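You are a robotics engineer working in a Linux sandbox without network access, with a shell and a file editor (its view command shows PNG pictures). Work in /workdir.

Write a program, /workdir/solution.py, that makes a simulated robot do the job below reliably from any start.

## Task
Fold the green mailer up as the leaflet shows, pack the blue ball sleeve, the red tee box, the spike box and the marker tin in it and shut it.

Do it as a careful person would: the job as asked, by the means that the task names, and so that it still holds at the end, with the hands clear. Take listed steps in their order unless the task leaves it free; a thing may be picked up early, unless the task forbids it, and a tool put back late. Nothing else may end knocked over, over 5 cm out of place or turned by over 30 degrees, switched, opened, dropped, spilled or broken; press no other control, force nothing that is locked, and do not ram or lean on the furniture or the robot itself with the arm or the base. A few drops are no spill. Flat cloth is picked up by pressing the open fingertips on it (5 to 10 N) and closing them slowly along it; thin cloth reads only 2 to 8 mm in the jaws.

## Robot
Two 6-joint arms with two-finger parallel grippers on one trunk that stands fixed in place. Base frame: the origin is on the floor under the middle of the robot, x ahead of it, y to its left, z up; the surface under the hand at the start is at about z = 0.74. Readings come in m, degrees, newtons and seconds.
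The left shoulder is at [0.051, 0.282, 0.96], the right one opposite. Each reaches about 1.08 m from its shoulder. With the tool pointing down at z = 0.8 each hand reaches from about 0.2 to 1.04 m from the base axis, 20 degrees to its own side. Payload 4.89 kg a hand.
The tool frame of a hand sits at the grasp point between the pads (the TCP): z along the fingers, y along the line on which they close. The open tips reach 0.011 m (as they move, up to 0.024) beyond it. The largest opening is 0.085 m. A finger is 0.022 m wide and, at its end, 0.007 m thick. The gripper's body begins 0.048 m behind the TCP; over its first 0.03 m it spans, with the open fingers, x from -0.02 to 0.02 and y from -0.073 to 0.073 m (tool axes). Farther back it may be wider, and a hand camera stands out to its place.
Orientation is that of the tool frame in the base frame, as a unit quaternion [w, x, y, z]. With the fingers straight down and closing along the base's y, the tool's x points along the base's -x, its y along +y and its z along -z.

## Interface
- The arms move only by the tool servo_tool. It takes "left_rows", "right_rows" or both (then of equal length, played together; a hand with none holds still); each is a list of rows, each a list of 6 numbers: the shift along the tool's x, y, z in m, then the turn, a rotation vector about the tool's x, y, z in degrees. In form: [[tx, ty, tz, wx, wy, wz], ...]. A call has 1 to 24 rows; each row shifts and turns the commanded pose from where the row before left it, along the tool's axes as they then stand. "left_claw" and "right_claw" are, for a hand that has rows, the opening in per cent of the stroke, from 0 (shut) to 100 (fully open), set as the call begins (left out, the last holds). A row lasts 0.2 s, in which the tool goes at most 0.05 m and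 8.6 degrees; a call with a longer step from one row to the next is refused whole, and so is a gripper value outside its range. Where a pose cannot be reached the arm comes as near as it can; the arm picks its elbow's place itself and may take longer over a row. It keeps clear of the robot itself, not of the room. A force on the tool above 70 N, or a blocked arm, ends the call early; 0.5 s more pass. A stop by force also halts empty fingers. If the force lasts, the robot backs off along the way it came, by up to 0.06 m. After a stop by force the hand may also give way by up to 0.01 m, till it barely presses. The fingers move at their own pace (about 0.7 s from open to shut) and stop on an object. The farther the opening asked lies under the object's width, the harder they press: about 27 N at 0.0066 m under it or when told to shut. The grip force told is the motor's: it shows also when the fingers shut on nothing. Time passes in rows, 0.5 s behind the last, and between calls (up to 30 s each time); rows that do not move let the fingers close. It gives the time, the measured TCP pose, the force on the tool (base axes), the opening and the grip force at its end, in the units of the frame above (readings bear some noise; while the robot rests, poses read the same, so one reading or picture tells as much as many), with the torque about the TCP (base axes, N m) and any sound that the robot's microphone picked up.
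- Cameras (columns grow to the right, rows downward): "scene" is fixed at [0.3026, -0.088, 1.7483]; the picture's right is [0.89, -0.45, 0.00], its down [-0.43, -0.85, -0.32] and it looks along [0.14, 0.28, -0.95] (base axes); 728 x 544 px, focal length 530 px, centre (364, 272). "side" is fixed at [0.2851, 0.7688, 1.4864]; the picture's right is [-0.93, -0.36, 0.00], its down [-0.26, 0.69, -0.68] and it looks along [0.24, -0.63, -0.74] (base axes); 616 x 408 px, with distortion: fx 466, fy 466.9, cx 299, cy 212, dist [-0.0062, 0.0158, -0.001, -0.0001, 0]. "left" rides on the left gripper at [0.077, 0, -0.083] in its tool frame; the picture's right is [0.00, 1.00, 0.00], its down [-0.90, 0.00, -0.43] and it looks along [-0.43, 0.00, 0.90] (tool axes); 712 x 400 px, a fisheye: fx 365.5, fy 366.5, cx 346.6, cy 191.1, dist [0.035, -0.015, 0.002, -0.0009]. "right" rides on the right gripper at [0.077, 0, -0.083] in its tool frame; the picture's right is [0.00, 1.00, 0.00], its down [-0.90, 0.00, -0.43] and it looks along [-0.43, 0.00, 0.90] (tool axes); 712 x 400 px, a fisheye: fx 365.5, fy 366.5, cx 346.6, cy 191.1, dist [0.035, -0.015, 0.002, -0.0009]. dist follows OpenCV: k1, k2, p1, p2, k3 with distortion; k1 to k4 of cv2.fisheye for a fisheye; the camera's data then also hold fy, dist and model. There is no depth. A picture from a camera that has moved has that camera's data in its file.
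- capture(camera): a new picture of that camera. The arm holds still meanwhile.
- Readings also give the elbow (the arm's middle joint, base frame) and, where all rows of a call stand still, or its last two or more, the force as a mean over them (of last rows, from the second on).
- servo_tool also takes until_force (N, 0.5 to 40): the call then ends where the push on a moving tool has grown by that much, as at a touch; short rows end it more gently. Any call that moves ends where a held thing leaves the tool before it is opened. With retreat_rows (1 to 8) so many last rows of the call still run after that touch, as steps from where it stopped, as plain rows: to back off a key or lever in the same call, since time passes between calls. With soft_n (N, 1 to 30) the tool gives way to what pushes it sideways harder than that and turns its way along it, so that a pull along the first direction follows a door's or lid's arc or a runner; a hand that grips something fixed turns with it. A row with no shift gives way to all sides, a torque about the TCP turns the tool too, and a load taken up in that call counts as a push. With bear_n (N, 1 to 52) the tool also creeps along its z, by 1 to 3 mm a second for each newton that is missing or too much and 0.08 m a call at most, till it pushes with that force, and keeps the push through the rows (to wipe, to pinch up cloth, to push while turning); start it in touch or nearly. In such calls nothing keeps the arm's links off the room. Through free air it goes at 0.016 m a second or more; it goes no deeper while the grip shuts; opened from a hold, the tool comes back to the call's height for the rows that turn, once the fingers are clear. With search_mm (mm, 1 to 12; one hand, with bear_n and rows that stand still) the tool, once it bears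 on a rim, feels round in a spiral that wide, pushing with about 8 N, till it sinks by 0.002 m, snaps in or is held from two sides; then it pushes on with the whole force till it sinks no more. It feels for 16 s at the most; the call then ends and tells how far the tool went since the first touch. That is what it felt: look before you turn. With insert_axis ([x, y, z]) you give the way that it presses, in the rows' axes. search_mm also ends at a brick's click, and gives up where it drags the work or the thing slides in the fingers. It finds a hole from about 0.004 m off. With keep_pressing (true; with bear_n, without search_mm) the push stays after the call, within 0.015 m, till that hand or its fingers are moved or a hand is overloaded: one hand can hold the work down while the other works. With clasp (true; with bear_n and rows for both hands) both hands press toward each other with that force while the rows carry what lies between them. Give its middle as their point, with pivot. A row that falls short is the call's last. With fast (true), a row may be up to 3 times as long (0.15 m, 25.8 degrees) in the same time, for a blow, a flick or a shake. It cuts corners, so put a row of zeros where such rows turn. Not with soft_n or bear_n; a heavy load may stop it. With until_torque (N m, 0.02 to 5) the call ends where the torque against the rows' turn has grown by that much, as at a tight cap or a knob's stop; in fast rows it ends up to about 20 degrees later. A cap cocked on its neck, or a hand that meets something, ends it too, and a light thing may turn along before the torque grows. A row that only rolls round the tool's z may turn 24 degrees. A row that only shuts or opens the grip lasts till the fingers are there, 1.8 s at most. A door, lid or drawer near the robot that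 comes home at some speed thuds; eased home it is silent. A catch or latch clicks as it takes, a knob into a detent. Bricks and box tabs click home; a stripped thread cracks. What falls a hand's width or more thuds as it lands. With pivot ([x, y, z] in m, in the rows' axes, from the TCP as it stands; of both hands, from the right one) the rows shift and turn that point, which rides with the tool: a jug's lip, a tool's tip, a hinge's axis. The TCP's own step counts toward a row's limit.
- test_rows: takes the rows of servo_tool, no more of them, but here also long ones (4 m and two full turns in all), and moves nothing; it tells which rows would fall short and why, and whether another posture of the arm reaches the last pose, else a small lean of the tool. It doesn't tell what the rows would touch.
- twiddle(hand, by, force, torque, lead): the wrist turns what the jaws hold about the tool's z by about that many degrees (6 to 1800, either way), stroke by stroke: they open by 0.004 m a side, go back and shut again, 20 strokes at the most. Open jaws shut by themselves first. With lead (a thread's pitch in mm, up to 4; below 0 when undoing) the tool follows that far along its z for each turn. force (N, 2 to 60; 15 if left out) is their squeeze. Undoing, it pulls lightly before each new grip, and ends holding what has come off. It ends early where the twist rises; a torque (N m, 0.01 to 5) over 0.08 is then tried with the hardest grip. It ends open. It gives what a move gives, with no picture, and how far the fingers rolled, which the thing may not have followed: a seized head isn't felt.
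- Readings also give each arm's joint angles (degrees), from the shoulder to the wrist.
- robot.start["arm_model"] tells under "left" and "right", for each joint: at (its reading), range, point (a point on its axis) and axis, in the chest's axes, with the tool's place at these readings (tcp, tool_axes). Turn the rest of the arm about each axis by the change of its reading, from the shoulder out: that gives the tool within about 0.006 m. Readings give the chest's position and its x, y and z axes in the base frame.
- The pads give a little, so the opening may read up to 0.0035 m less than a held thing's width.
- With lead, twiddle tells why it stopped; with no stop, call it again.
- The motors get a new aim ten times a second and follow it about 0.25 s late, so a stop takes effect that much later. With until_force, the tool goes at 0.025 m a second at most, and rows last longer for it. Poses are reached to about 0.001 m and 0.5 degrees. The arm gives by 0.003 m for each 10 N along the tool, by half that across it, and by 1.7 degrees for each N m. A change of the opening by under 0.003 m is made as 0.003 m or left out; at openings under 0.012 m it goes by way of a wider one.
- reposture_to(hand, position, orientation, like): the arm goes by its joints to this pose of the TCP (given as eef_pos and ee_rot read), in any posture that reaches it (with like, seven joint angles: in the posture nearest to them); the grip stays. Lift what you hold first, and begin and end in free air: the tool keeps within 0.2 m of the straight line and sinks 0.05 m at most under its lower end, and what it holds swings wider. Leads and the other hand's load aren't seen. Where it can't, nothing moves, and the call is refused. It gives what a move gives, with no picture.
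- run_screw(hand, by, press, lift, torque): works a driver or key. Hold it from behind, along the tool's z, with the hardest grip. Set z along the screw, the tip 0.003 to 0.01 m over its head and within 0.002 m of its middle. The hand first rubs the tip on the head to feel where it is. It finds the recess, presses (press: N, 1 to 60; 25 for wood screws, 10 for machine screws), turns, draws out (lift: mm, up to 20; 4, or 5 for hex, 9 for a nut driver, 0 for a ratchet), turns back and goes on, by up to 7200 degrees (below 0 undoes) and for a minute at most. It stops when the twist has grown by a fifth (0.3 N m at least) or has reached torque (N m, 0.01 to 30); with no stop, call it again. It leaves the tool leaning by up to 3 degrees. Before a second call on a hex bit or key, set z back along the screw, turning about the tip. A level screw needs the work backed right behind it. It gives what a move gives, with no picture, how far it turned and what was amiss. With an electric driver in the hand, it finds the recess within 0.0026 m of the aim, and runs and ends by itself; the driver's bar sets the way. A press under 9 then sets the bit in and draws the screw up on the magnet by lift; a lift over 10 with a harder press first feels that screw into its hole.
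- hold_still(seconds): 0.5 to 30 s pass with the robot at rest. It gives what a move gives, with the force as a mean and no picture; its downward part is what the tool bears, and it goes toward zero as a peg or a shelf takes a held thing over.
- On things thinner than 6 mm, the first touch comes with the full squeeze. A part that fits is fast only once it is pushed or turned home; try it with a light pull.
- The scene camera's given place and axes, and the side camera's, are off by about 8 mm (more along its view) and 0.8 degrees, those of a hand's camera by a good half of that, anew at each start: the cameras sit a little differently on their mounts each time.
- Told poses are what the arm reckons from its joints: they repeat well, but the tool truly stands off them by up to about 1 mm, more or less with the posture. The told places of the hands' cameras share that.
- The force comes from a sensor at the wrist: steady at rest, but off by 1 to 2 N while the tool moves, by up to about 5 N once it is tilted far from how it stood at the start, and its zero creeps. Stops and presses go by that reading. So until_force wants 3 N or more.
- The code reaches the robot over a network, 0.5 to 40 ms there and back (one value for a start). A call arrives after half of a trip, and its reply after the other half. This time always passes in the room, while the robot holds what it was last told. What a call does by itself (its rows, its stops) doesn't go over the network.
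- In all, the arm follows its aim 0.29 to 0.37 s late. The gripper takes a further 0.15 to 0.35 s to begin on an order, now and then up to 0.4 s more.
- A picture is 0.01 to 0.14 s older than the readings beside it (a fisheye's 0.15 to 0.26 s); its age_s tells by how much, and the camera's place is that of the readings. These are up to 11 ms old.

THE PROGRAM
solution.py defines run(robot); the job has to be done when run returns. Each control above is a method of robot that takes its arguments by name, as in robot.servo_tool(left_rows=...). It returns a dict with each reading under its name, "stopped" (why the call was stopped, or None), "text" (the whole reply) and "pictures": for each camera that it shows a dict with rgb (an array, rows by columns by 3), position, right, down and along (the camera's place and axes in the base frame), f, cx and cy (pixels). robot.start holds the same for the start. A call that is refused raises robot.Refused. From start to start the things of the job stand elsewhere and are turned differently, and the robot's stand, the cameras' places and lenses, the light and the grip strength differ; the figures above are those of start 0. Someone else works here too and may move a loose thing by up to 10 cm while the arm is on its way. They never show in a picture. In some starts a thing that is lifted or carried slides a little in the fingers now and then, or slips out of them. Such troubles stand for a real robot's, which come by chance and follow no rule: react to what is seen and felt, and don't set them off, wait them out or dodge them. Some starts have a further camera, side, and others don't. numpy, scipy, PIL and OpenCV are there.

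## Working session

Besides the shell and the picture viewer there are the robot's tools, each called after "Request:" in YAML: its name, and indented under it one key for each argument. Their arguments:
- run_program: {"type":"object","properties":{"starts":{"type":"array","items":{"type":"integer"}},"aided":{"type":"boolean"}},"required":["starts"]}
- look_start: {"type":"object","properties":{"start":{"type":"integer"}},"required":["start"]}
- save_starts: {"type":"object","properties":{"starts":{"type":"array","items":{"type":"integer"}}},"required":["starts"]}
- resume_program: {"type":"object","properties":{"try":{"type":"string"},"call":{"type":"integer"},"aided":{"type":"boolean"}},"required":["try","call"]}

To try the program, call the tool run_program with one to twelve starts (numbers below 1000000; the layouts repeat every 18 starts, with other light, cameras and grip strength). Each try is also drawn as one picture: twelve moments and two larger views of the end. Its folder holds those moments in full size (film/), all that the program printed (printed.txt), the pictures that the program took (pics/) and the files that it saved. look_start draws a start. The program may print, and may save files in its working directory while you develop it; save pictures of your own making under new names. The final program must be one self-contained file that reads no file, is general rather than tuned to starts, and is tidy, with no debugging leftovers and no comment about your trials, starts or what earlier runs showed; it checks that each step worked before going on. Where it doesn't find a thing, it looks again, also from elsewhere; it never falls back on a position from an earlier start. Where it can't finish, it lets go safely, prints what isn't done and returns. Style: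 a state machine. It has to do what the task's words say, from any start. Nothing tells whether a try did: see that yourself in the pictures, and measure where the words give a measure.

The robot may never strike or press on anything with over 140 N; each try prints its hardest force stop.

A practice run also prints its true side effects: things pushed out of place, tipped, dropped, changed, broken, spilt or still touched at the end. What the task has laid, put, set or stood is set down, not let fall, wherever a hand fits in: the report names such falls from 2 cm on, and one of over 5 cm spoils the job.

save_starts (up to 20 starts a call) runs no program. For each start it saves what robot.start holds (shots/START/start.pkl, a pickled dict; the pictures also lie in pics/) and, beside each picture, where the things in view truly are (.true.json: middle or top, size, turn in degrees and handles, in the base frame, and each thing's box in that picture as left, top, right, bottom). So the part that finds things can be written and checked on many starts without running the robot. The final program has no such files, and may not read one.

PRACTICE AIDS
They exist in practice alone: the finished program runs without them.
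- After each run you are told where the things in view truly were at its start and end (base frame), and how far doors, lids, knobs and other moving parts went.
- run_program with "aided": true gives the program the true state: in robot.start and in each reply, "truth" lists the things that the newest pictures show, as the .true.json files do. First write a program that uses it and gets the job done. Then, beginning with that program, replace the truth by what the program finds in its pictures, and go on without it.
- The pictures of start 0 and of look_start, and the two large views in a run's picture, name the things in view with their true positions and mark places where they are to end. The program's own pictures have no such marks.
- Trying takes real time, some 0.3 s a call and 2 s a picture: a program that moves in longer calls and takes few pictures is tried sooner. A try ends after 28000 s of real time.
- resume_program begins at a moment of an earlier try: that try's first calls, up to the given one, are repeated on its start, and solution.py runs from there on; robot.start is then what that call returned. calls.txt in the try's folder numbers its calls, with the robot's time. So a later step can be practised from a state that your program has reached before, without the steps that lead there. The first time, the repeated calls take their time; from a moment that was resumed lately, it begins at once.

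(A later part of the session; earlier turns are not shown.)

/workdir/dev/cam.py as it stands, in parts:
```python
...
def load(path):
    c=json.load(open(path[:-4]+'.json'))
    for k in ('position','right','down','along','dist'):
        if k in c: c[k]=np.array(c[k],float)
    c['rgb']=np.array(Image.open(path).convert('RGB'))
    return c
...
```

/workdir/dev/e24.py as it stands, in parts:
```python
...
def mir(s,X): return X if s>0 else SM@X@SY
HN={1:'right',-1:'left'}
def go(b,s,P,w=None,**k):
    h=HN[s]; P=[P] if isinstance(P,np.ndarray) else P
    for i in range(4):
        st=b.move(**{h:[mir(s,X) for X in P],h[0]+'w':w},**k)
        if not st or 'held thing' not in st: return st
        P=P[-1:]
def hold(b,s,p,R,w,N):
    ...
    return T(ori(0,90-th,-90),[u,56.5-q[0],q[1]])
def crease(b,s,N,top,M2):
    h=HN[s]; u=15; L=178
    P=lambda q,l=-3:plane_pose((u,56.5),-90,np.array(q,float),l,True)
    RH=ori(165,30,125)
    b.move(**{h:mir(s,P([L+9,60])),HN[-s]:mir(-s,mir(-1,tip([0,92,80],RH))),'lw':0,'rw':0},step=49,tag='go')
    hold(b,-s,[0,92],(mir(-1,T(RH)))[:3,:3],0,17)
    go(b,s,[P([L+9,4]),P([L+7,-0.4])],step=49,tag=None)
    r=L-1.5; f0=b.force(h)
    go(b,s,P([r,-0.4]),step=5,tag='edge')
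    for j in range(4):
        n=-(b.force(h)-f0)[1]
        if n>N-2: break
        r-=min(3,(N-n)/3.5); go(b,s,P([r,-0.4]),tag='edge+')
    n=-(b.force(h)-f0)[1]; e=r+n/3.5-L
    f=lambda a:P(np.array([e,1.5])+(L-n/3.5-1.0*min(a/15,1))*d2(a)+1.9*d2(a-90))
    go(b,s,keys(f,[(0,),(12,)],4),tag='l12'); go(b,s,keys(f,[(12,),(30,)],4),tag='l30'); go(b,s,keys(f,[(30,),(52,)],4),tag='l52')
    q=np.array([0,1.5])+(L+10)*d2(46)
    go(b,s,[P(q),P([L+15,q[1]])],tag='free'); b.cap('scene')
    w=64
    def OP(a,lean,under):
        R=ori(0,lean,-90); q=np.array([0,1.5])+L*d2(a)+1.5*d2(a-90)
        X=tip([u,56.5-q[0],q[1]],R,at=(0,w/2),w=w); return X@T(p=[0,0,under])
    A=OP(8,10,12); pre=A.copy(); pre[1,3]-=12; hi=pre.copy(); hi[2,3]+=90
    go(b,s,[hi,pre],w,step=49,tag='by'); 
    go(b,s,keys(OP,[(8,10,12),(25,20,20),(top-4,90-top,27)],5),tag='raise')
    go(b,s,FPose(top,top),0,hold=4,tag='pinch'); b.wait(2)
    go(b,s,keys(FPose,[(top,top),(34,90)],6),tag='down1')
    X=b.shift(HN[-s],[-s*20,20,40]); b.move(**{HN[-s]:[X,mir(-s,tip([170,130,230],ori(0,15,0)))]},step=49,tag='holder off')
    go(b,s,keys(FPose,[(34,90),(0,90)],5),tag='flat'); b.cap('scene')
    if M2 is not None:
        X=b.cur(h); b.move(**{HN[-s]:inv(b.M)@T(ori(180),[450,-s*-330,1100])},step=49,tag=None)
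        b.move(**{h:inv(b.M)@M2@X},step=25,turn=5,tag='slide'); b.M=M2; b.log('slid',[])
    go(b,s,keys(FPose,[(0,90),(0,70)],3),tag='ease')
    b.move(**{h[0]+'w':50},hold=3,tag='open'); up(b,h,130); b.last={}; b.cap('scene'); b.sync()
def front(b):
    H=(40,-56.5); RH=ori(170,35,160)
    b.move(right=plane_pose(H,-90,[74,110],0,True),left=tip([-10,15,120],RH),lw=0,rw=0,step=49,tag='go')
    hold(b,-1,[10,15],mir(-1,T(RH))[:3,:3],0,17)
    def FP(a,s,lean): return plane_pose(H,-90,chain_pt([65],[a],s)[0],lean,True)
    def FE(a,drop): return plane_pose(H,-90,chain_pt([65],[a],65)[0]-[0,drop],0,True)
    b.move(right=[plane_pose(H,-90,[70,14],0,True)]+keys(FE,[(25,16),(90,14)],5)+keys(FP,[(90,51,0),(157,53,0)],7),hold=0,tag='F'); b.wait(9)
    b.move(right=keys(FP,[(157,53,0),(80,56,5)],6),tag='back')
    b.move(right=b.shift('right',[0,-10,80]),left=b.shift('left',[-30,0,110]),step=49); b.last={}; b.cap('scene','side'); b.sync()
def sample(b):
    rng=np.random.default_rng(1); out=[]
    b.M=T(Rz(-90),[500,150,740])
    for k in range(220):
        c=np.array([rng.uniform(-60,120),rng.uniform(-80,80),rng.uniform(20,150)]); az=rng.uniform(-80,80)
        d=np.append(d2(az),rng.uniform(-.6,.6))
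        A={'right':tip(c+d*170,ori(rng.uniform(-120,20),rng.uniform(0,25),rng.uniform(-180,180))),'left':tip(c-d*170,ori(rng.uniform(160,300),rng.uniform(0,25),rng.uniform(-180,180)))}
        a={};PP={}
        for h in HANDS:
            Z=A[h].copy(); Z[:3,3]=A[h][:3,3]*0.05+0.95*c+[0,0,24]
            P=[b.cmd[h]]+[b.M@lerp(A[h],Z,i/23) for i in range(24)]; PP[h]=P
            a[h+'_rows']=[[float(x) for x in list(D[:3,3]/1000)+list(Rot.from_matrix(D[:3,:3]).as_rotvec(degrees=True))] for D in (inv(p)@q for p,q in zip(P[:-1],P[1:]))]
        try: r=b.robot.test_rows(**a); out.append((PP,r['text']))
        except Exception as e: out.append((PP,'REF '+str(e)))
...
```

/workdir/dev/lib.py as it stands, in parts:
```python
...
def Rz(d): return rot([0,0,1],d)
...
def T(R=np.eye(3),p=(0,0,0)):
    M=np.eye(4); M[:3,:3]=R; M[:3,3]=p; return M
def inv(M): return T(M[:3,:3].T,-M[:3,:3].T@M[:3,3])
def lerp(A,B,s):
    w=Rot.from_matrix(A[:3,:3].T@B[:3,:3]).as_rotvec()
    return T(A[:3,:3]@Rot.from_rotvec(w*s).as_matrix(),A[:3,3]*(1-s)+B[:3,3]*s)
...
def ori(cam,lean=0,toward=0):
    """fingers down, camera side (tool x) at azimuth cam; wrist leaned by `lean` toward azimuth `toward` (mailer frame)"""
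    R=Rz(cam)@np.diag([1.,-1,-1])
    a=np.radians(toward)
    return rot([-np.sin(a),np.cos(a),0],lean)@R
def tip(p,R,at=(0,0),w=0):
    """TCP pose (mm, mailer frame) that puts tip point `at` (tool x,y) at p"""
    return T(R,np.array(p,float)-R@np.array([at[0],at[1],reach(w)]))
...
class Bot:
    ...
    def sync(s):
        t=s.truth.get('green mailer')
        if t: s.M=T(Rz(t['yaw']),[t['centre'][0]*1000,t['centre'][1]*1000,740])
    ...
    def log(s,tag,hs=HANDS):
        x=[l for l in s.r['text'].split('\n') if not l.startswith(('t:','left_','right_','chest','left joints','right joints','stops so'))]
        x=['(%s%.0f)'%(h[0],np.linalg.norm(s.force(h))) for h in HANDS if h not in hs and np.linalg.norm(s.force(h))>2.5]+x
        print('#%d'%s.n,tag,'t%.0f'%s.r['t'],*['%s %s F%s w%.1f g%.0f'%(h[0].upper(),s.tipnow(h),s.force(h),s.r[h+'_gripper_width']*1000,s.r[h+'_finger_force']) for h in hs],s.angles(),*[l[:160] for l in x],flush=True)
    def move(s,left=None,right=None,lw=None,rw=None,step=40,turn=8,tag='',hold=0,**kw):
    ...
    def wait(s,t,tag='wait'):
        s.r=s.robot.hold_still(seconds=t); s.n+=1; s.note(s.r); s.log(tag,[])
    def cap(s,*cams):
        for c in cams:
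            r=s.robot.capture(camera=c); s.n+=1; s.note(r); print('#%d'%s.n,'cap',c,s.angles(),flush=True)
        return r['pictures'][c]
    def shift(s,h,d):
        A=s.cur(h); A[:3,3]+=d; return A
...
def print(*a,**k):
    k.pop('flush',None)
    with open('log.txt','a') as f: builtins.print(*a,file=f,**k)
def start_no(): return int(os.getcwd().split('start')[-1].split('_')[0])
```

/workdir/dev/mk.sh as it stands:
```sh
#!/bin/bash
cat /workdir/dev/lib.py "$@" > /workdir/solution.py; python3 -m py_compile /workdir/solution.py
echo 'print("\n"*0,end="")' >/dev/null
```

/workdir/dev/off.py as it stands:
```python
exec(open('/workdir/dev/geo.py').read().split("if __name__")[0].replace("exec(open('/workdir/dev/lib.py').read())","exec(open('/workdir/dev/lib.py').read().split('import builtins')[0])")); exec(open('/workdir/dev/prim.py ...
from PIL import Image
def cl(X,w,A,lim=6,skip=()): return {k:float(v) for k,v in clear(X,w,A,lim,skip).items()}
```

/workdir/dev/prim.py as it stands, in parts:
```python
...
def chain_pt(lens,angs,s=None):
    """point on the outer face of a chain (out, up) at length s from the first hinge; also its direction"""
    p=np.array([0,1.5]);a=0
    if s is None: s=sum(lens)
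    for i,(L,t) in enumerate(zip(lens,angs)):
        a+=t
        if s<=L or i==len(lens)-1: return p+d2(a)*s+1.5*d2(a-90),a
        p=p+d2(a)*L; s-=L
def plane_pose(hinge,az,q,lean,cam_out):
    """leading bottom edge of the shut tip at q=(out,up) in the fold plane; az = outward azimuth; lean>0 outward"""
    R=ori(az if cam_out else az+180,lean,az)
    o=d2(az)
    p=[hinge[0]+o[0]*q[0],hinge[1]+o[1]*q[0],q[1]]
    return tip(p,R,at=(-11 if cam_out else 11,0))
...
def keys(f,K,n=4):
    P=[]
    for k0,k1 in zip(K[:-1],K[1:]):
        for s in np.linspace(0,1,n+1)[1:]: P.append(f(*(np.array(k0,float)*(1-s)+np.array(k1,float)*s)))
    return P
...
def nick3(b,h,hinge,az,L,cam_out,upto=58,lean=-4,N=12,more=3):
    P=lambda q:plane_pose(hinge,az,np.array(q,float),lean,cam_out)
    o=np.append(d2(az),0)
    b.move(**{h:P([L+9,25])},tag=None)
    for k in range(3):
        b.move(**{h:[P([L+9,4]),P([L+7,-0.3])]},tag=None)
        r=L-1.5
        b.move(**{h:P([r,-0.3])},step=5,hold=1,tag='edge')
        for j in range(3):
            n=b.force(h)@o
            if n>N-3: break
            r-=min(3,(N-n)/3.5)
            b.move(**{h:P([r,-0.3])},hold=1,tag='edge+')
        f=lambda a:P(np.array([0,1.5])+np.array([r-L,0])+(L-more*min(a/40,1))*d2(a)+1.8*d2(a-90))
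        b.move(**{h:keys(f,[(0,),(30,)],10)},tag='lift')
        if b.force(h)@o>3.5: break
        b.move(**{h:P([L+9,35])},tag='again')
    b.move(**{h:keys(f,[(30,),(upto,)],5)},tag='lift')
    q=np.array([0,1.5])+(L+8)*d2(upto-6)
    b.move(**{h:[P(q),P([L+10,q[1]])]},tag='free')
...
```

```bash
cd /workdir/dev; cat > aa.py <<'E'
exec(open('off.py').read())
import re
D=pickle.load(open('/workdir/runs/047_start1/armarm.pkl','rb'))
def skel(h,X):
    s=1 if h=='left' else -1
    z=X[:3,2]; W=X[:3,3]-242.1*z; S=np.array([60,420*s,960.]); d=W[:2]-S[:2]; r=np.hypot(*d)
    az=np.arctan2(d[1],d[0])+s*np.arcsin(min(1,134/r))
    e=np.array([np.cos(az),np.sin(az),0]); n=np.array([-e[1],e[0],0])
    a=np.cross(z,n); a/=np.linalg.norm(a); P=W-100*a; x=(P-S)@e; y=P[2]-960; Dd=np.hypot(x,y)
    el=np.arccos(np.clip((Dd*Dd-425**2-392.2**2)/(2*425*392.2),-1,1)); sh=np.arctan2(x,y)-np.arctan2(392.2*np.sin(el),425+392.2*np.cos(el))
    E=S+425*(np.sin(sh)*e+[0,0,np.cos(sh)]); m=-s*n; Q=P+134*m
    t=X[:3,3]
    return {'upper':(S+138*m,E+138*m),'elbow':(E+138*m,E+7*m),'fore':(E+7*m,Q+7*m-134*m),'w1':(P-134*m+134*m,P+134*m),'w2':(P,W),'w3':(W,W+100*z),'grip':(W+100*z,t-70*z),'fing':(t-70*z,t),'cam':(t-90*z+40*X[:3,0],t-90*z+77*X[:3,0])},P,W,E,m
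def skel2(h,X):
    K,P,W,E,m=skel(h,X); S=np.array([60,420*(1 if h=='left' else -1),960.]); z=X[:3,2]; t=X[:3,3]; a=(W-P)/100
    return {'upper':(S+138*m,E+138*m),'elbow':(E+138*m,E+7*m),'fore':(E+7*m,P-127*m),'w1':(P-127*m,P),'w2':(P,W),'w3':(W,W+100*z),'grip':(W+100*z,t-70*z),'fing':(t-70*z,t),'cam':(t-90*z+40*X[:3,0],t-90*z+77*X[:3,0])}
def sd(A,B):
    u=np.linspace(0,1,25)[:,None]; p=A[0]+u*(A[1]-A[0]); q=B[0]+u*(B[1]-B[0]); return np.linalg.norm(p[:,None]-q,axis=2).min()
if __name__=='__main__':
  ok={};rows=[]
  for PP,t in D:
    m=re.findall(r'row (\d+): the arm would meet the other arm; short by ([\d.]+)',t)
    k=min([int(a) for a,b in m]) if m else 25
    if k==1: continue
    for i,lab in ((k-1,0),(k,1)):
        if i>24: continue
        L,R=skel2('left',PP['left'][i]),skel2('right',PP['right'][i])
        d={tuple(sorted((a,b))):1e9 for a in L for b in R}
        for a in L:
            for b in R: kk=tuple(sorted((a,b))); d[kk]=min(d[kk],sd(L[a],R[b]))
        if lab==0:
            for kk,v in d.items(): ok.setdefault(kk,[]).append(v)
        else: rows.append(d)
  print(len(rows),len(D))
  mn={k:min(v) for k,v in ok.items()}
  print({k:round(v) for k,v in mn.items() if v<170})
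  for d in rows[:70]:
    b=sorted(d,key=lambda k:d[k]-np.percentile(ok[k],1))[:1]+sorted(d,key=d.get)[:1]; print(*['%s-%s %.0f'%(*k,d[k]) for k in b],end=' | ')
E
python3 aa.py
```

```text
71 220
{('fore', 'fore'): 135, ('fore', 'w1'): 57, ('fore', 'w2'): 12, ('fore', 'w3'): 39, ('fore', 'grip'): 113, ('cam', 'fore'): 146, ('w1', 'w1'): 9, ('w1', 'w2'): 4, ('w1', 'w3'): 17, ('grip', 'w1'): 94, ('fing', 'w1'): 125, ('cam', 'w1'): 100, ('w2', 'w2'): 1, ('w2', 'w3'): 2, ('grip', 'w2'): 89, ('fing', 'w2'): 121, ('cam', 'w2'): 98, ('w3', 'w3'): 2, ('grip', 'w3'): 2, ('fing', 'w3'): 60, ('cam', 'w3'): 16, ('grip', 'grip'): 0, ('fing', 'grip'): 1, ('cam', 'grip'): 4, ('fing', 'fing'): 1, ('cam', 'fing'): 22, ('cam', 'cam'): 6}
grip-w2 125 w2-w2 76 | cam-fing 30 cam-grip 18 | cam-w1 155 w2-w3 75 | grip-w2 121 w2-w3 77 | grip-w1 122 w2-w3 71 | fing-w1 126 w2-w3 80 | grip-w2 111 fing-fing 60 | elbow-grip 404 w1-w2 99 | cam-w1 154 fing-fing 45 | fing-w3 77 cam-cam 26 | grip-w2 91 cam-fing 44 | grip-w2 119 cam-grip 76 | cam-fing 44 cam-grip 30 | grip-w2 95 cam-fing 55 | grip-w1 102 w2-w3 74 | grip-w2 105 w2-w3 79 | grip-w1 98 w1-w3 76 | grip-w2 135 w2-w2 96 | upper-upper 378 w1-w2 95 | fing-w3 86 fing-fing 32 | cam-w3 54 cam-grip 41 | fing-fing 18 fing-fing 18 | cam-elbow 388 w2-w3 75 | cam-w1 141 cam-cam 42 | fing-w2 109 cam-w2 92 | grip-w1 108 w1-w3 74 | grip-w2 85 w3-w3 75 | grip-w2 128 w2-w2 81 | grip-w2 95 grip-grip 69 | grip-w2 117 fing-fing 59 | grip-w2 99 cam-fing 59 | fing-fing 17 fing-fing 17 | grip-w2 84 w3-w3 74 | grip-w2 96 cam-fing 68 | cam-w3 38 cam-grip 26 | cam-w1 99 cam-fing 47 | grip-w2 99 fing-fing 59 | upper-w1 229 w1-w3 94 | fing-fing 17 fing-fing 17 | grip-w1 103 cam-fing 65 | fing-w3 77 fing-fing 45 | grip-w1 122 cam-grip 80 | fing-w3 83 fing-fing 34 | grip-w1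 112 w1-w3 74 | fing-upper 309 w1-w3 99 | grip-w2 115 w2-w3 78 | fing-w3 80 fing-fing 31 | fing-fing 17 fing-fing 17 | grip-w2 102 fing-grip 70 | grip-w2 135 w2-w2 88 | grip-w1 146 w2-w2 78 | grip-w2 100 fing-fing 61 | grip-w2 101 w2-w3 79 | fing-w3 76 fing-fing 32 | cam-fing 53 cam-grip 52 | grip-w2 109 w2-w3 86 | fing-w3 84 fing-fing 46 | cam-w3 29 cam-grip 9 | cam-w2 130 w1-w2 102 | grip-w2 96 w2-w3 77 | grip-w2 103 cam-cam 53 | grip-w2 125 w2-w2 77 | cam-elbow 328 w1-w2 106 | fing-w3 76 fing-fing 17 | grip-w2 90 w2-w3 84 | cam-w2 133 fing-fing 32 | grip-w2 117 fing-fing 59 | grip-w2 121 fing-fing 61 | grip-w1 144 fing-fing 77 | grip-w2 123 w2-w2 74 | 
```

```bash
cd /workdir/dev; python3 - <<'E'
s=open('e24.py').read()
s=s.replace("def crease(b,s,N,top,M2):","def crease(b,s,N,top,M2,more):")
s=s.replace("""    RH=ori(165,30,125)
    b.move(**{h:mir(s,P([L+9,60])),HN[-s]:mir(-s,mir(-1,tip([0,92,80],RH))),'lw':0,'rw':0},step=49,tag='go')
    hold(b,-s,[0,92],(mir(-1,T(RH)))[:3,:3],0,17)""","""    RH=ori(0,22,40)
    b.move(**{h:mir(s,P([L+9,60])),HN[-s]:mir(-s,tip([20,94,80],RH)),'lw':0,'rw':0},step=49,tag='go')
    hold(b,-s,[20,94],RH,0,18)""")
s=s.replace("1.0*min(a/15,1))","more*min(a/40,1))")
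s=s.replace("go(b,s,keys(f,[(0,),(12,)],4),tag='l12'); go(b,s,keys(f,[(12,),(30,)],4),tag='l30'); go(b,s,keys(f,[(30,),(52,)],4),tag='l52')",
"for a0,a1 in ((0,12),(12,20),(20,30),(30,52)): go(b,s,keys(f,[(a0,),(a1,)],int((a1-a0)/2.5)),tag='l%d'%a1)")
s=s.replace("X=b.shift(HN[-s],[-s*20,20,40])","X=b.shift(HN[-s],[-s*40,10,40])").replace("tip([170,130,230],ori(0,15,0))","tip([220,60,200],ori(0,15,0))")
i=s.index("def front(b)"); s=s[:i]+'''
def front(b):
    H=(30,-56.5); RH=ori(0,32,15)
    b.move(left=mir(-1,plane_pose(H,-90,[74,110],0,True)),right=tip([40,18,120],RH),lw=0,rw=0,step=49,tag=None)
    hold(b,1,[30,18],RH,0,17)
    def FP(a,s,lean): return plane_pose(H,-90,chain_pt([65],[a],s)[0],lean,True)
    def FE(a,drop): return plane_pose(H,-90,chain_pt([65],[a],65)[0]-[0,drop],0,True)
    go(b,-1,[plane_pose(H,-90,[70,14],0,True)]+keys(FE,[(25,16),(90,14)],5)+keys(FP,[(90,51,0),(160,53,0)],7),hold=0,tag='F'); b.wait(9)
    go(b,-1,keys(FP,[(160,53,0),(80,56,5)],6),tag='back')
    b.move(left=b.shift('left',[0,-10,80]),right=b.shift('right',[60,-10,110]),step=49); b.last={}; b.cap('scene','side'); b.sync()
def cage(b,M2,f):
    N=lambda s,g,z:mir(s,tip([149+11+g,s*f*(57.5+7+g),z],ori(0)))
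    b.move(left=[N(-1,7,80),N(-1,7,6),N(-1,7,.4),N(-1,1.2,.4)],right=[N(1,7,80),N(1,7,6),N(1,7,.4),N(1,1.2,.4)],lw=0,rw=0,step=49,tag='cage')
    D=[inv(b.M)@lerp(b.M,M2,k/10) for k in range(1,11)]
    b.move(left=[d@N(-1,1.2,.4) for d in D],right=[d@N(1,1.2,.4) for d in D],step=20,turn=3,tag='slide'); b.M=M2; b.log('slid',[])
    b.move(left=[N(-1,7,.4),N(-1,7,80)],right=[N(1,7,.4),N(1,7,80)],step=49,tag=None); b.cap('scene'); b.sync()
def run(robot):
    b=Bot(robot); b.strict=True; st=start_no()
    N,top,more,M2={4:(8,70,5,(450,230,-100)),10:(8,64,8,(600,200,-100)),15:(8,70,3,(450,230,-105))}[st]
    cage(b,T(Rz(M2[2]),[M2[0],M2[1],740]),-1)
    crease(b,-1,N,top,None,more); front(b)
'''
open('e25.py','w').write(s)
E
./mk.sh model.py prim.py side.py e25.py
```

```text
(no output)
```

Request:
run_program:
  starts: [4,10,15]
  aided: true

```text
start 4: the program ran to its end; ended at 18 s after 11 calls; force stops 1, the hardest at 70 N; side effects: prize box back is still touched; picture: runs/048_start4/film.png
truly, at the start (base frame, m): green mailer middle [0.429, 0.252, 0.741], turned -90.0 degrees; blue ball sleeve middle [0.549, -0.045, 0.772], turned -19.0 degrees; green mailer inside top [0.433, 0.252, 0.743], turned -90.0 degrees; red tee box middle [0.524, -0.119, 0.76], turned -19.0 degrees; spike box middle [0.457, -0.178, 0.762], turned -19.0 degrees; marker tin middle [0.543, -0.207, 0.759], turned -19.0 degrees; prize goods board middle [0.524, -0.119, 0.744], turned -19.0 degrees; green mailer back wall middle [0.519, 0.252, 0.741], turned to -0.0 degrees (shut 90.0, open 0.0); green mailer right back ear middle [0.518, 0.13, 0.741], turned to 0.0 degrees (shut 90.0, open 0.0); green mailer lid middle [0.608, 0.253, 0.741],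 turned to -0.0 degrees (shut 90.0, open 0.0); green mailer right lid wing middle [0.608, 0.138, 0.741], turned to 0.0 degrees (shut 90.0, open 0.0); green mailer right outer wall middle [0.43, 0.118, 0.741], turned to -0.0 degrees (shut 90.0, open 0.0); green mailer right wall top middle [0.43, 0.081, 0.741], turned to 0.0 degrees (shut 90.0, open 0.0); green mailer left back ear middle [0.517, 0.375, 0.741], turned to 0.0 degrees (shut 90.0, open 0.0); green mailer tuck flap middle [0.692, 0.253, 0.741], turned to -0.0 degrees (shut 90.0, open 0.0); green mailer right inner wall middle [0.43, 0.044, 0.741], turned to 0.0 degrees (shut 90.0, open 0.0)
truly, at the end (base frame, m): green mailer middle [0.449, 0.23, 0.742], turned -100.0 degrees; blue ball sleeve middle [0.549, -0.045, 0.772], turned -19.0 degrees; green mailer inside top [0.453, 0.23, 0.743], turned -100.0 degrees; red tee box middle [0.524, -0.119, 0.76], turned -19.0 degrees; spike box middle [0.457, -0.178, 0.762], turned -19.0 degrees; marker tin middle [0.543, -0.207, 0.759], turned -19.0 degrees; green mailer back wall middle [0.538, 0.215, 0.741], turned to 0.0 degrees (shut 90.0, open 0.0); green mailer front wall middle [0.361, 0.246, 0.742], turned to -0.0 degrees (shut 90.0, open 0.0); green mailer lid middle [0.625, 0.2, 0.742], turned to 0.0 degrees (shut 90.0, open 0.0); green mailer right back ear middle [0.515, 0.094, 0.742], turned to 0.1 degrees (shut 90.0, open 0.0); green mailer left front ear middle [0.383, 0.366, 0.742], turned to 0.0 degrees (shut 90.0, open 0.0); green mailer right lid wing middle [0.605, 0.087, 0.742], turned to 0.1 degrees (shut 90.0, open 0.0); green mailer right front ear middle [0.34, 0.125, 0.742], turned to 0.0 degrees (shut 90.0, open 0.0); green mailer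 right outer wall middle [0.426, 0.098, 0.742], turned to 0.0 degrees (shut 90.0, open 0.0); green mailer left back ear middle [0.557, 0.336, 0.742], turned to 0.1 degrees (shut 90.0, open 0.0); green mailer left lid wing middle [0.644, 0.312, 0.742], turned to 0.1 degrees (shut 90.0, open 0.0)
truly, parts that move: green mailer back wall turns from 90 (shut) to 0 (open) degrees: -0 at the start, -0 to -0 on the way, 0 at the end; green mailer right back ear turns from 90 (shut) to 0 (open) degrees: 0 at the start, 0 to 0.1 on the way, 0.1 at the end; green mailer lid turns from 90 (shut) to 0 (open) degrees: -0 at the start, -0 to -0 on the way, 0 at the end; green mailer right lid wing turns from 90 (shut) to 0 (open) degrees: 0 at the start, 0 to 0.1 on the way, 0.1 at the end; green mailer right outer wall turns from 90 (shut) to 0 (open) degrees: -0 at the start, -0 to -0 on the way, 0 at the end; green mailer right wall top turns from 90 (shut) to 0 (open) degrees: 0 at the start, 0 to 0 on the way, 0 at the end; green mailer left back ear turns from 90 (shut) to 0 (open) degrees: 0 at the start, 0 to 0.1 on the way, 0.1 at the end; green mailer tuck flap turns from 90 (shut) to 0 (open) degrees: -0 at the start, -0 to -0 on the way, -0 at the end

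start 10: the program ran to its end; ended at 74 s after 43 calls; force stops 0; side effects: none; picture: runs/048_start10/film.png
truly, at the start (base frame, m): green mailer middle [0.714, 0.184, 0.741], turned -117.0 degrees; blue ball sleeve middle [0.801, -0.135, 0.772], turned -75.0 degrees; green mailer inside top [0.717, 0.182, 0.743], turned -117.0 degrees; red tee box middle [0.726, -0.155, 0.76], turned -75.0 degrees; spike box middle [0.64, -0.131, 0.762], turned -75.0 degrees; marker tin middle [0.663, -0.219, 0.759], turned -75.0 degrees; green mailer left front ear middle [0.69, 0.334, 0.741], turned to -0.0 degrees (shut 90.0, open 0.0); green mailer left outer wall middle [0.774, 0.304, 0.741], turned to -0.0 degrees (shut 90.0, open 0.0); green mailer front wall middle [0.634, 0.225, 0.741], turned to 0.0 degrees (shut 90.0, open 0.0); green mailer left wall top middle [0.791, 0.337, 0.741], turned to 0.0 degrees (shut 90.0, open 0.0); green mailer left inner wall middle [0.807, 0.369, 0.741], turned to 0.0 degrees (shut 90.0, open 0.0); green mailer left back ear middle [0.848, 0.253, 0.741], turned to 0.0 degrees (shut 90.0, open 0.0); green mailer back wall middle [0.794, 0.143, 0.741], turned to -0.0 degrees (shut 90.0, open 0.0); green mailer right front ear middle [0.579, 0.115, 0.741], turned to -0.0 degrees (shut 90.0, open 0.0); green mailer right outer wall middle [0.653, 0.064, 0.741], turned to -0.0 degrees (shut 90.0, open 0.0); green mailer left lid wing middle [0.924, 0.205, 0.741], turned to 0.0 degrees (shut 90.0, open 0.0)
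truly, at the end (base frame, m): green mailer middle [0.624, 0.198, 0.766], turned -103.0 degrees; blue ball sleeve middle [0.801, -0.135, 0.772], turned -75.0 degrees; green mailer inside top [0.628, 0.197, 0.766], turned -103.0 degrees; red tee box middle [0.726, -0.155, 0.76], turned -75.0 degrees; spike box middle [0.64, -0.131, 0.762], turned -75.0 degrees; marker tin middle [0.663, -0.219, 0.759], turned -75.0 degrees; green mailer right front ear middle [0.552, 0.091, 0.824], turned to -24.8 degrees (shut 90.0, open 0.0); green mailer front wall middle [0.588, 0.206, 0.821], turned to 90.1 degrees (shut 90.0, open 0.0); green mailer right outer wall middle [0.594, 0.067, 0.766], turned to 0.3 degrees (shut 90.0, open 0.0); green mailer right wall top middle [0.586, 0.031, 0.767], turned to -0.1 degrees (shut 90.0, open 0.0); green mailer left front ear middle [0.605, 0.325, 0.824], turned to -24.8 degrees (shut 90.0, open 0.0); green mailer right inner wall middle [0.578, -0.005, 0.767], turned to -0.1 degrees (shut 90.0, open 0.0); green mailer right back ear middle [0.678, 0.06, 0.742], turned to 0.1 degrees (shut 90.0, open 0.0); green mailer back wall middle [0.706, 0.179, 0.742], turned to 25.7 degrees (shut 90.0, open 0.0); green mailer left outer wall middle [0.654, 0.329, 0.766], turned to 0.3 degrees (shut 90.0, open 0.0); green mailer right lid wing middle [0.767, 0.048, 0.742], turned to 0.2 degrees (shut 90.0, open 0.0)
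truly, parts that move: green mailer left front ear turns from 90 (shut) to 0 (open) degrees: -0 at the start, -48.3 to -0 on the way, -24.8 at the end; green mailer left outer wall turns from 90 (shut) to 0 (open) degrees: -0 at the start, -0 to 1 on the way, 0.3 at the end; green mailer front wall turns from 90 (shut) to 0 (open) degrees: 0 at the start, 0 to 152.1 on the way, 90.1 at the end; green mailer left wall top turns from 90 (shut) to 0 (open) degrees: 0 at the start, -0.1 to 0.1 on the way, -0.1 at the end; green mailer left inner wall turns from 90 (shut) to 0 (open) degrees: 0 at the start, 0 to 0 on the way, 0 at the end; green mailer left back ear turns from 90 (shut) to 0 (open) degrees: 0 at the start, 0 to 0.3 on the way, 0.2 at the end; green mailer back wall turns from 90 (shut) to 0 (open) degrees: -0 at the start, -0 to 60.6 on the way, 25.7 at the end; green mailer right front ear turns from 90 (shut) to 0 (open) degrees: -0 at the start, -48.3 to 0.1 on the way, -24.8 at the end

start 15: the program ran to its end; ended at 76 s after 41 calls; force stops 0; side effects: none; picture: runs/048_start15/film.png
truly, at the start (base frame, m): green mailer middle [0.433, 0.178, 0.741], turned -137.0 degrees; blue ball sleeve middle [0.485, -0.169, 0.772], turned -98.0 degrees; green mailer inside top [0.435, 0.175, 0.743], turned -137.0 degrees; red tee box middle [0.408, -0.158, 0.76], turned -98.0 degrees; spike box middle [0.338, -0.102, 0.762], turned -98.0 degrees; marker tin middle [0.325, -0.192, 0.759], turned -98.0 degrees; prize goods board middle [0.408, -0.158, 0.744], turned -98.0 degrees; green mailer left back ear middle [0.583, 0.197, 0.741], turned to 0.0 degrees (shut 90.0, open 0.0); green mailer back wall middle [0.494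, 0.112, 0.741], turned to -0.0 degrees (shut 90.0, open 0.0); green mailer left outer wall middle [0.531, 0.27, 0.741], turned to -0.0 degrees (shut 90.0, open 0.0); green mailer left wall top middle [0.558, 0.295, 0.741], turned to 0.0 degrees (shut 90.0, open 0.0); green mailer left lid wing middle [0.638, 0.126, 0.741], turned to 0.0 degrees (shut 90.0, open 0.0); green mailer lid middle [0.555, 0.048, 0.741], turned to -0.0 degrees (shut 90.0, open 0.0); green mailer left inner wall middle [0.584, 0.32, 0.741], turned to 0.0 degrees (shut 90.0, open 0.0); green mailer left front ear middle [0.461, 0.326, 0.741], turned to -0.0 degrees (shut 90.0, open 0.0); green mailer front wall middle [0.371, 0.243, 0.741], turned to 0.0 degrees (shut 90.0, open 0.0)
truly, at the end (base frame, m): green mailer middle [0.466, 0.225, 0.769], turned -109.0 degrees; blue ball sleeve middle [0.485, -0.169, 0.772], turned -98.0 degrees; green mailer inside top [0.47, 0.224, 0.769], turned -109.0 degrees; red tee box middle [0.408, -0.158, 0.76], turned -98.0 degrees; spike box middle [0.338, -0.102, 0.762], turned -98.0 degrees; marker tin middle [0.325, -0.192, 0.759], turned -98.0 degrees; green mailer right front ear middle [0.386, 0.127, 0.831], turned to -34.0 degrees (shut 90.0, open 0.0); green mailer front wall middle [0.436, 0.235, 0.825], turned to 92.6 degrees (shut 90.0, open 0.0); green mailer right outer wall middle [0.423, 0.097, 0.769], turned to 0.3 degrees (shut 90.0, open 0.0); green mailer right wall top middle [0.412, 0.063, 0.77], turned to -0.0 degrees (shut 90.0, open 0.0); green mailer left front ear middle [0.462, 0.351, 0.831], turned to -34.0 degrees (shut 90.0, open 0.0); green mailer right inner wall middle [0.4, 0.028, 0.77], turned to -0.1 degrees (shut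 90.0, open 0.0); green mailer right back ear middle [0.505, 0.083, 0.742], turned to 0.1 degrees (shut 90.0, open 0.0); green mailer back wall middle [0.545, 0.198, 0.742], turned to 28.9 degrees (shut 90.0, open 0.0); green mailer left outer wall middle [0.51, 0.352, 0.769], turned to 0.3 degrees (shut 90.0, open 0.0); green mailer right lid wing middle [0.592, 0.062, 0.742], turned to 0.2 degrees (shut 90.0, open 0.0)
truly, parts that move: green mailer left back ear turns from 90 (shut) to 0 (open) degrees: 0 at the start, 0 to 0.1 on the way, 0 at the end; green mailer back wall turns from 90 (shut) to 0 (open) degrees: -0 at the start, -0 to 68.2 on the way, 28.9 at the end; green mailer left outer wall turns from 90 (shut) to 0 (open) degrees: -0 at the start, -0 to 1.5 on the way, 0.3 at the end; green mailer left wall top turns from 90 (shut) to 0 (open) degrees: 0 at the start, 0 to 0 on the way, 0 at the end; green mailer left lid wing turns from 90 (shut) to 0 (open) degrees: 0 at the start, 0 to 0.1 on the way, 0.1 at the end; green mailer lid turns from 90 (shut) to 0 (open) degrees: -0 at the start, -0.7 to 0.4 on the way, -0.7 at the end; green mailer left inner wall turns from 90 (shut) to 0 (open) degrees: 0 at the start, 0 to 0 on the way, 0 at the end; green mailer left front ear turns from 90 (shut) to 0 (open) degrees: -0 at the start, -62.1 to -0 on the way, -34 at the end
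```

```bash
cd /workdir/runs; for s in 4 10 15; do echo == $s; cut -c1-250 048_start$s/log.txt | grep -v "^#[0-9]* \(go\|wait\|press\|by\|open\|ease\|back\|free\)" | sed 's/ g[0-9]* / /g' | head -28; done
```

```text
== 4
#1 cage t4 L [-161.3   65.5    0.2] F[0.9 0.1 0.6] w0.0 R [161.4 -65.8   0. ] F[0.1 0.1 0.1] w0.0 | 0 0 1 y-0 t0
#2 slide t6 L [-125.   113.7    0.3] F[-0.1  1.   0.6] w0.0 R [169.9 -71.5   0.2] F[ 0.7 -0.  -0.3] w0.0 | 22 18 2 y-10 t0
#2 slid t6 | 1 -3 2 y0 t0
#4 cap scene | 1 -3 2 y0 t0
   STOP 11 stopped in row 2 (left hand): the force on the tool passed its limit at 70 N (the readings are from after the stop); the commanded pose is now the measured one
#11 edge t18 L [ -15.  -133.5    0.5] F[0.1 0.2 0.4] w0.0 | -0 2 2 y0 t0 stopped in row 2 (left hand): the force on the tool passed its limit at 70 N (the readings are from after the stop); the commanded pose is now the measured one
#11 ABORT t18 L [ -15.  -133.5    0.5] F[0.1 0.2 0.4] w0.0 R [20.4 95.7  6.8] F[ 0.2 -0.2  1.9] w0.0 | -0 2 2 y0 t0 stopped in row 2 (left hand): the force on the tool passed its limit at 70 N (the readings are from after the stop); the comma
== 10
#1 cage t4 L [-161.6   65.6    0.5] F[-0.1  0.5  0.2] w0.0 R [161.6 -65.8   0.6] F[-0.3  0.3  0. ] w0.0 | 0 0 1 y0 t0
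#2 slide t7 L [-136.3  -93.6    0.4] F[-0.   0.2  0.2] w0.0 R [ 210.9 -124.7    0.8] F[ 0.2  0.4 -0.5] w0.0 | 36 -106 1 y18 t0
#2 slid t7 | -1 3 1 y1 t0
#4 cap scene | -1 3 1 y1 t0
#11 edge t19 L [ -15.7 -133.6   -0.5] F[-0.8 -5.   0.2] w0.0 | -0 1 2 y0 t0 (r15)
#12 edge+ t20 L [ -15.2 -133.1   -0.7] F[-0.1 -5.2 -0.2] w0.0 | -0 1 2 y0 t0 (r14)
#13 edge+ t20 L [ -15.6 -132.9   -0.4] F[-0.4 -4.7 -0.3] w0.0 | -0 1 2 y-1 t0 (r14)
#14 edge+ t21 L [ -15.6 -132.2   -1. ] F[-1.2 -7.   0. ] w0.0 | -0 2 2 y-1 t0 (r14)
#15 l12 t23 L [ -15.5 -127.2   35.8] F[ -1.4 -10.4   0.6] w0.0 B=10 F=5 | -1 4 11 y-1 t10 (r14)
#16 l20 t24 L [ -15.6 -119.8   58.9] F[ -3.3 -13.6   2. ] w0.0 B=15 F=11 | 0 6 17 y-1 t15 (r15)
#17 l30 t25 L [ -15.8 -106.2   86.6] F[ -4.  -15.7   6. ] w0.0 B=23 F=15 | -0 9 24 y-1 t24 (r15)
#18 l52 t28 L [-14.9 -59.7 134.6] F[ 0.1 -6.2  4. ] w0.0 B=39 F=32 | -1 18 37 y-1 t39 (r15)
#20 cap scene | -1 4 9 y-1 t7
#22 raise t35 L [-15.6   5.2 145. ] F[-0.4 -2.3  1.5] w64.9 B=51 F=20 | 0 25 46 y-1 t52 (r15)
#23 pinch t37 L [-15.3 -10.  134.9] F[-1.3 -4.2  4.7] w3.3 B=61 F=4 | -0 32 51 y-1 t61 (r14)
#25 down1 t41 L [-15.4 -37.2  99.5] F[0.2 2.  0.9] w3.3 B=32 F=57 | -1 12 32 y-1 t32 (r15)
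#26 holder off t43 R [220.5  59.7 200.4] F[-0.8  1.4 -0.4] w0.0 | -2 11 32 y0 t32
#27 flat t45 L [-15.7 -56.6  39.1] F[-0.1 -2.3 11.6] w2.9 B=26 F=90 | -1 -0 1 y0 t0
#28 cap scene | -1 -0 1 y0 t0
#32 cap scene B=25 F=43 | -1 11 26 y0 t25
#38 F t62 L [-29.5 -18.3  29.7] F[ 0.3 -5.7 19.8] w0.0 F=147 eFL=-26 eFR=-26 | -2 5 1 y-4 t0 (r13)
#41  t74 L [-30.6 -89.1 135.6] F[ 0.7 -0.2  0. ] w0.0 R [ 90.2   7.9 110.3] F[-1.7  1.  -1.3] w0.0 | -1 10 26 y-4 t26
#42 cap scene B=26 F=90 eFL=-25 eFR=-25 | -1 10 26 y-4 t26
#43 cap side | -1 10 26 y-4 t26
== 15
#1 cage t5 L [-161.    65.8    0.1] F[-0.4 -0.1 -0.3] w0.0 R [161.8 -65.9  -0.2] F[ 0.  -0.1  0.6] w0.0 | 0 0 1 y0 t0
#2 slide t10 L [-219.5  -55.6    0.1] F[ 0.3 -0.3 -0.5] w0.0 R [124.2   2.9   0.2] F[ 0.7 -0.5  0.5] w0.0 | -47 -25 1 y31 t0
#2 slid t10 | 2 1 1 y-1 t0
#4 cap scene | 2 1 2 y-1 t0
#11 edge t21 L [ -14.6 -134.     0.4] F[-1.8 -4.8 -0.5] w0.0 | -0 1 2 y0 t0 (r18)
#12 edge+ t22 L [ -14.5 -133.4    0.7] F[-1.3 -9.1  2.2] w0.0 | -0 1 2 y0 t0 (r16)
#13 l12 t24 L [ -15.1 -129.1   36. ] F[-1.6 -8.2 -0.1] w0.0 B=10 F=4 | -1 3 11 y0 t10 (r16)
#14 l20 t25 L [ -15.1 -122.3   59.6] F[-2.1 -9.6  0.8] w0.0 B=16 F=8 | -1 4 17 y0 t16 (r16)
#15 l30 t26 L [ -15.2 -109.5   87.8] F[ -1.3 -12.2   4.3] w0.0 B=25 F=10 | -1 8 26 y0 t25 (r16)
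#16 l52 t29 L [-15.2 -64.8 140.4] F[ -2.9 -11.3  10.3] w0.0 B=46 F=12 oR=2 | -1 21 43 y0 t46 (r16)
#18 cap scene | -1 3 11 y0 t10
#20 raise t36 L [-14.6  21.1 149.7] F[ 0.2 -2.3 -1.1] w64.8 B=63 F=5 | -1 33 52 y0 t63 (r17)
#21 pinch t38 L [-14.5   5.6 139.8] F[-1.1 -2.1 -0.4] w2.8 B=68 F=2 | -2 38 54 y0 t68 (r17)
#23 down1 t42 L [-14.8 -37.1  99.3] F[1.3 0.8 1.2] w2.8 B=33 F=55 oL=2 | -1 11 33 y0 t34 (r17)
#24 holder off t44 R [220.4  60.2 199.6] F[-0.4 -0.2 -0.2] w0.0 | -1 10 33 y0 t34
#25 flat t46 L [-14.4 -56.4  36.5] F[ 0.6 -0.8  2.3] w2.8 B=30 F=89 | -1 1 2 y0 t0
#26 cap scene | -1 1 1 y0 t0
#30 cap scene B=29 F=42 | -2 9 29 y1 t29
#36 F t63 L [-29.4 -19.3  29.1] F[  1.2 -10.6  21.5] w0.0 F=150 eFL=-35 eFR=-35 | -1 1 1 y-4 t0 (r16)
#39  t76 L [-29.7 -87.9 136.1] F[ 0.4 -0.3 -0.8] w0.0 R [ 89.8   7.6 110.6] F[-0.3  0.4 -0.8] w0.0 | 0 7 29 y-4 t29
#40 cap scene B=29 F=93 eFL=-34 eFR=-34 | 0 7 29 y-4 t29
#41 cap side | 0 7 29 y-4 t29
```

```bash
cd /workdir/dev; python3 - <<'E'
import pickle,numpy as np,cv2
from PIL import Image
ims=[]
for st,v in ((8,0),(8,1),(15,2),(28,3)):
    row=[]
    for c in ('left','right','scene'):
        d=pickle.load(open('/workdir/runs/046_start%d/v%d_%s.pkl'%(st,v,c),'rb')); im=d['pic']['rgb']
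        row.append(cv2.resize(im,(int(im.shape[1]*300/im.shape[0]),300),interpolation=cv2.INTER_AREA))
    ims.append(np.hstack(row))
w=min(i.shape[1] for i in ims)
Image.fromarray(np.vstack([i[:,:w] for i in ims])).save('/workdir/v/a.png')
print({k:(v if k!='rgb' else v.shape) for k,v in d['pic'].items()})
E
ls /workdir/runs/045_start4/pics | tr '\n' ' '; grep -A22 "===== shut" /workdir/runs/045_start4/log.txt | cut -c1-150
```

```text
{'position': array([0.6821, 0.0892, 1.7648]), 'right': array([-0.8405, -0.5418,  0.    ]), 'down': array([-0.5393,  0.8366, -0.0958]), 'along': array([ 0.0519, -0.0805, -0.9954]), 'f': 601.1, 'cx': 364.0, 'cy': 272.0, 'age_s': 0.103, 'rgb': (544, 728, 3)}
182_scene.json 182_scene.png 188_scene.json 188_scene.png 189_side.json 189_side.png 233_scene.json 233_scene.png 234_side.json 234_side.png 244_side.json 244_side.png 254_side.json 254_side.png 266_side.json 266_side.png 270_scene.json 270_scene.png 272_side.json 272_side.png 278_scene.json 278_scene.png 280_left.json 280_left.png 281_side.json 281_side.png ===== shut 67
#68 at t486 L [  0.5 131.5 209.7] F[1.3 0.3 0.9] w36.0 g0 | -0 0 1 y-0 t0
#69 first t488 L [ -0.2  44.5 179.8] F[0.  1.  3.1] w36.0 g0 lid=0 tuck=88 | -0 0 1 y-0 t0
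#70 V t490 L [ -0.2  16.2 157.1] F[ 1.1 -0.5  5.6] w36.4 g1 lid=18 tuck=106 | -0 0 1 y-0 t0
#71 (30, 120, 0) t491 L [ -0.1   1.1 136.5] F[ 0.8 -1.8  5.1] w36.4 g1 lid=29 tuck=117 | -0 0 1 y-0 t0
#72 (45, 124, 8) t492 L [ -0.1 -10.2 119.9] F[ 2.5 -0.8  6.3] w37.6 g4 lid=40 tuck=121 | -0 0 1 y-0 t0
#73 (57, 124, 17) t493 L [ -0.1 -19.1 105.7] F[ 2.1 -1.9  5.6] w38.0 g5 lid=52 | -0 0 1 y-0 t0
#74 (67, 123, 24) t495 L [ -0.3 -24.   92.3] F[ 2.6 -1.5  4.4] w38.0 g5 lid=62 tuck=119 | -1 1 1 y-0 t0
#75 open41 t496 L [ -0.6 -27.7  85.6] F[1.7 0.7 2.9] w42.0 g4 lid=69 tuck=107 | -1 3 1 y-0 t0
#76 open48 t498 L [ -0.1 -33.6  79. ] F[1.6 2.3 2.3] w49.2 g2 lid=75 tuck=102 | -1 3 1 y-0 t0
#77 open62 t499 L [ -0.6 -41.7  73.3] F[2.2 2.  3.1] w62.8 g2 lid=81 tuck=98 | -1 3 1 y-0 t0
#78 open66 t500 L [ -0.7 -44.7  66.1] F[1.5 1.3 3.7] w67.2 g2 lid=88 tuck=92 | -1 3 1 y-0 t0
#79 cap side | -1 3 1 y-0 t0
#80 wait t506 | -1 3 1 y-0 t0 (l4)
#82 cap scene F=89 lid=88 tuck=92 wL=93 wR=94 eFR=90 tL=80 tR=82 iL=99 iR=98 | -1 3 1 y-0 t0
#83 wait t513 | -1 3 1 y-0 t0
#84 cap side | -1 3 1 y-0 t0
#85  t515 L [ -0.6 -43.  152.4] F[ 1.4 -0.   0.3] w0.0 g21 | -1 3 1 y-0 t0
#87 seat t519 L [ -0.9 -39.3  66.4] F[1.5 0.2 2.2] w0.0 g21 B=91 lid=91 tuck=89 | -1 3 1 y-0 t0
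#88 wait t524 | -1 3 1 y-0 t0 (l3)
#90 cap scene B=91 F=89 lid=91 tuck=89 wL=93 wR=94 eFR=90 tL=80 tR=82 iR=98 | -1 3 1 y-0 t0
#91 wait t536 | -1 3 1 y-0 t0
#92 cap left | -1 3 1 y-0 t0
```

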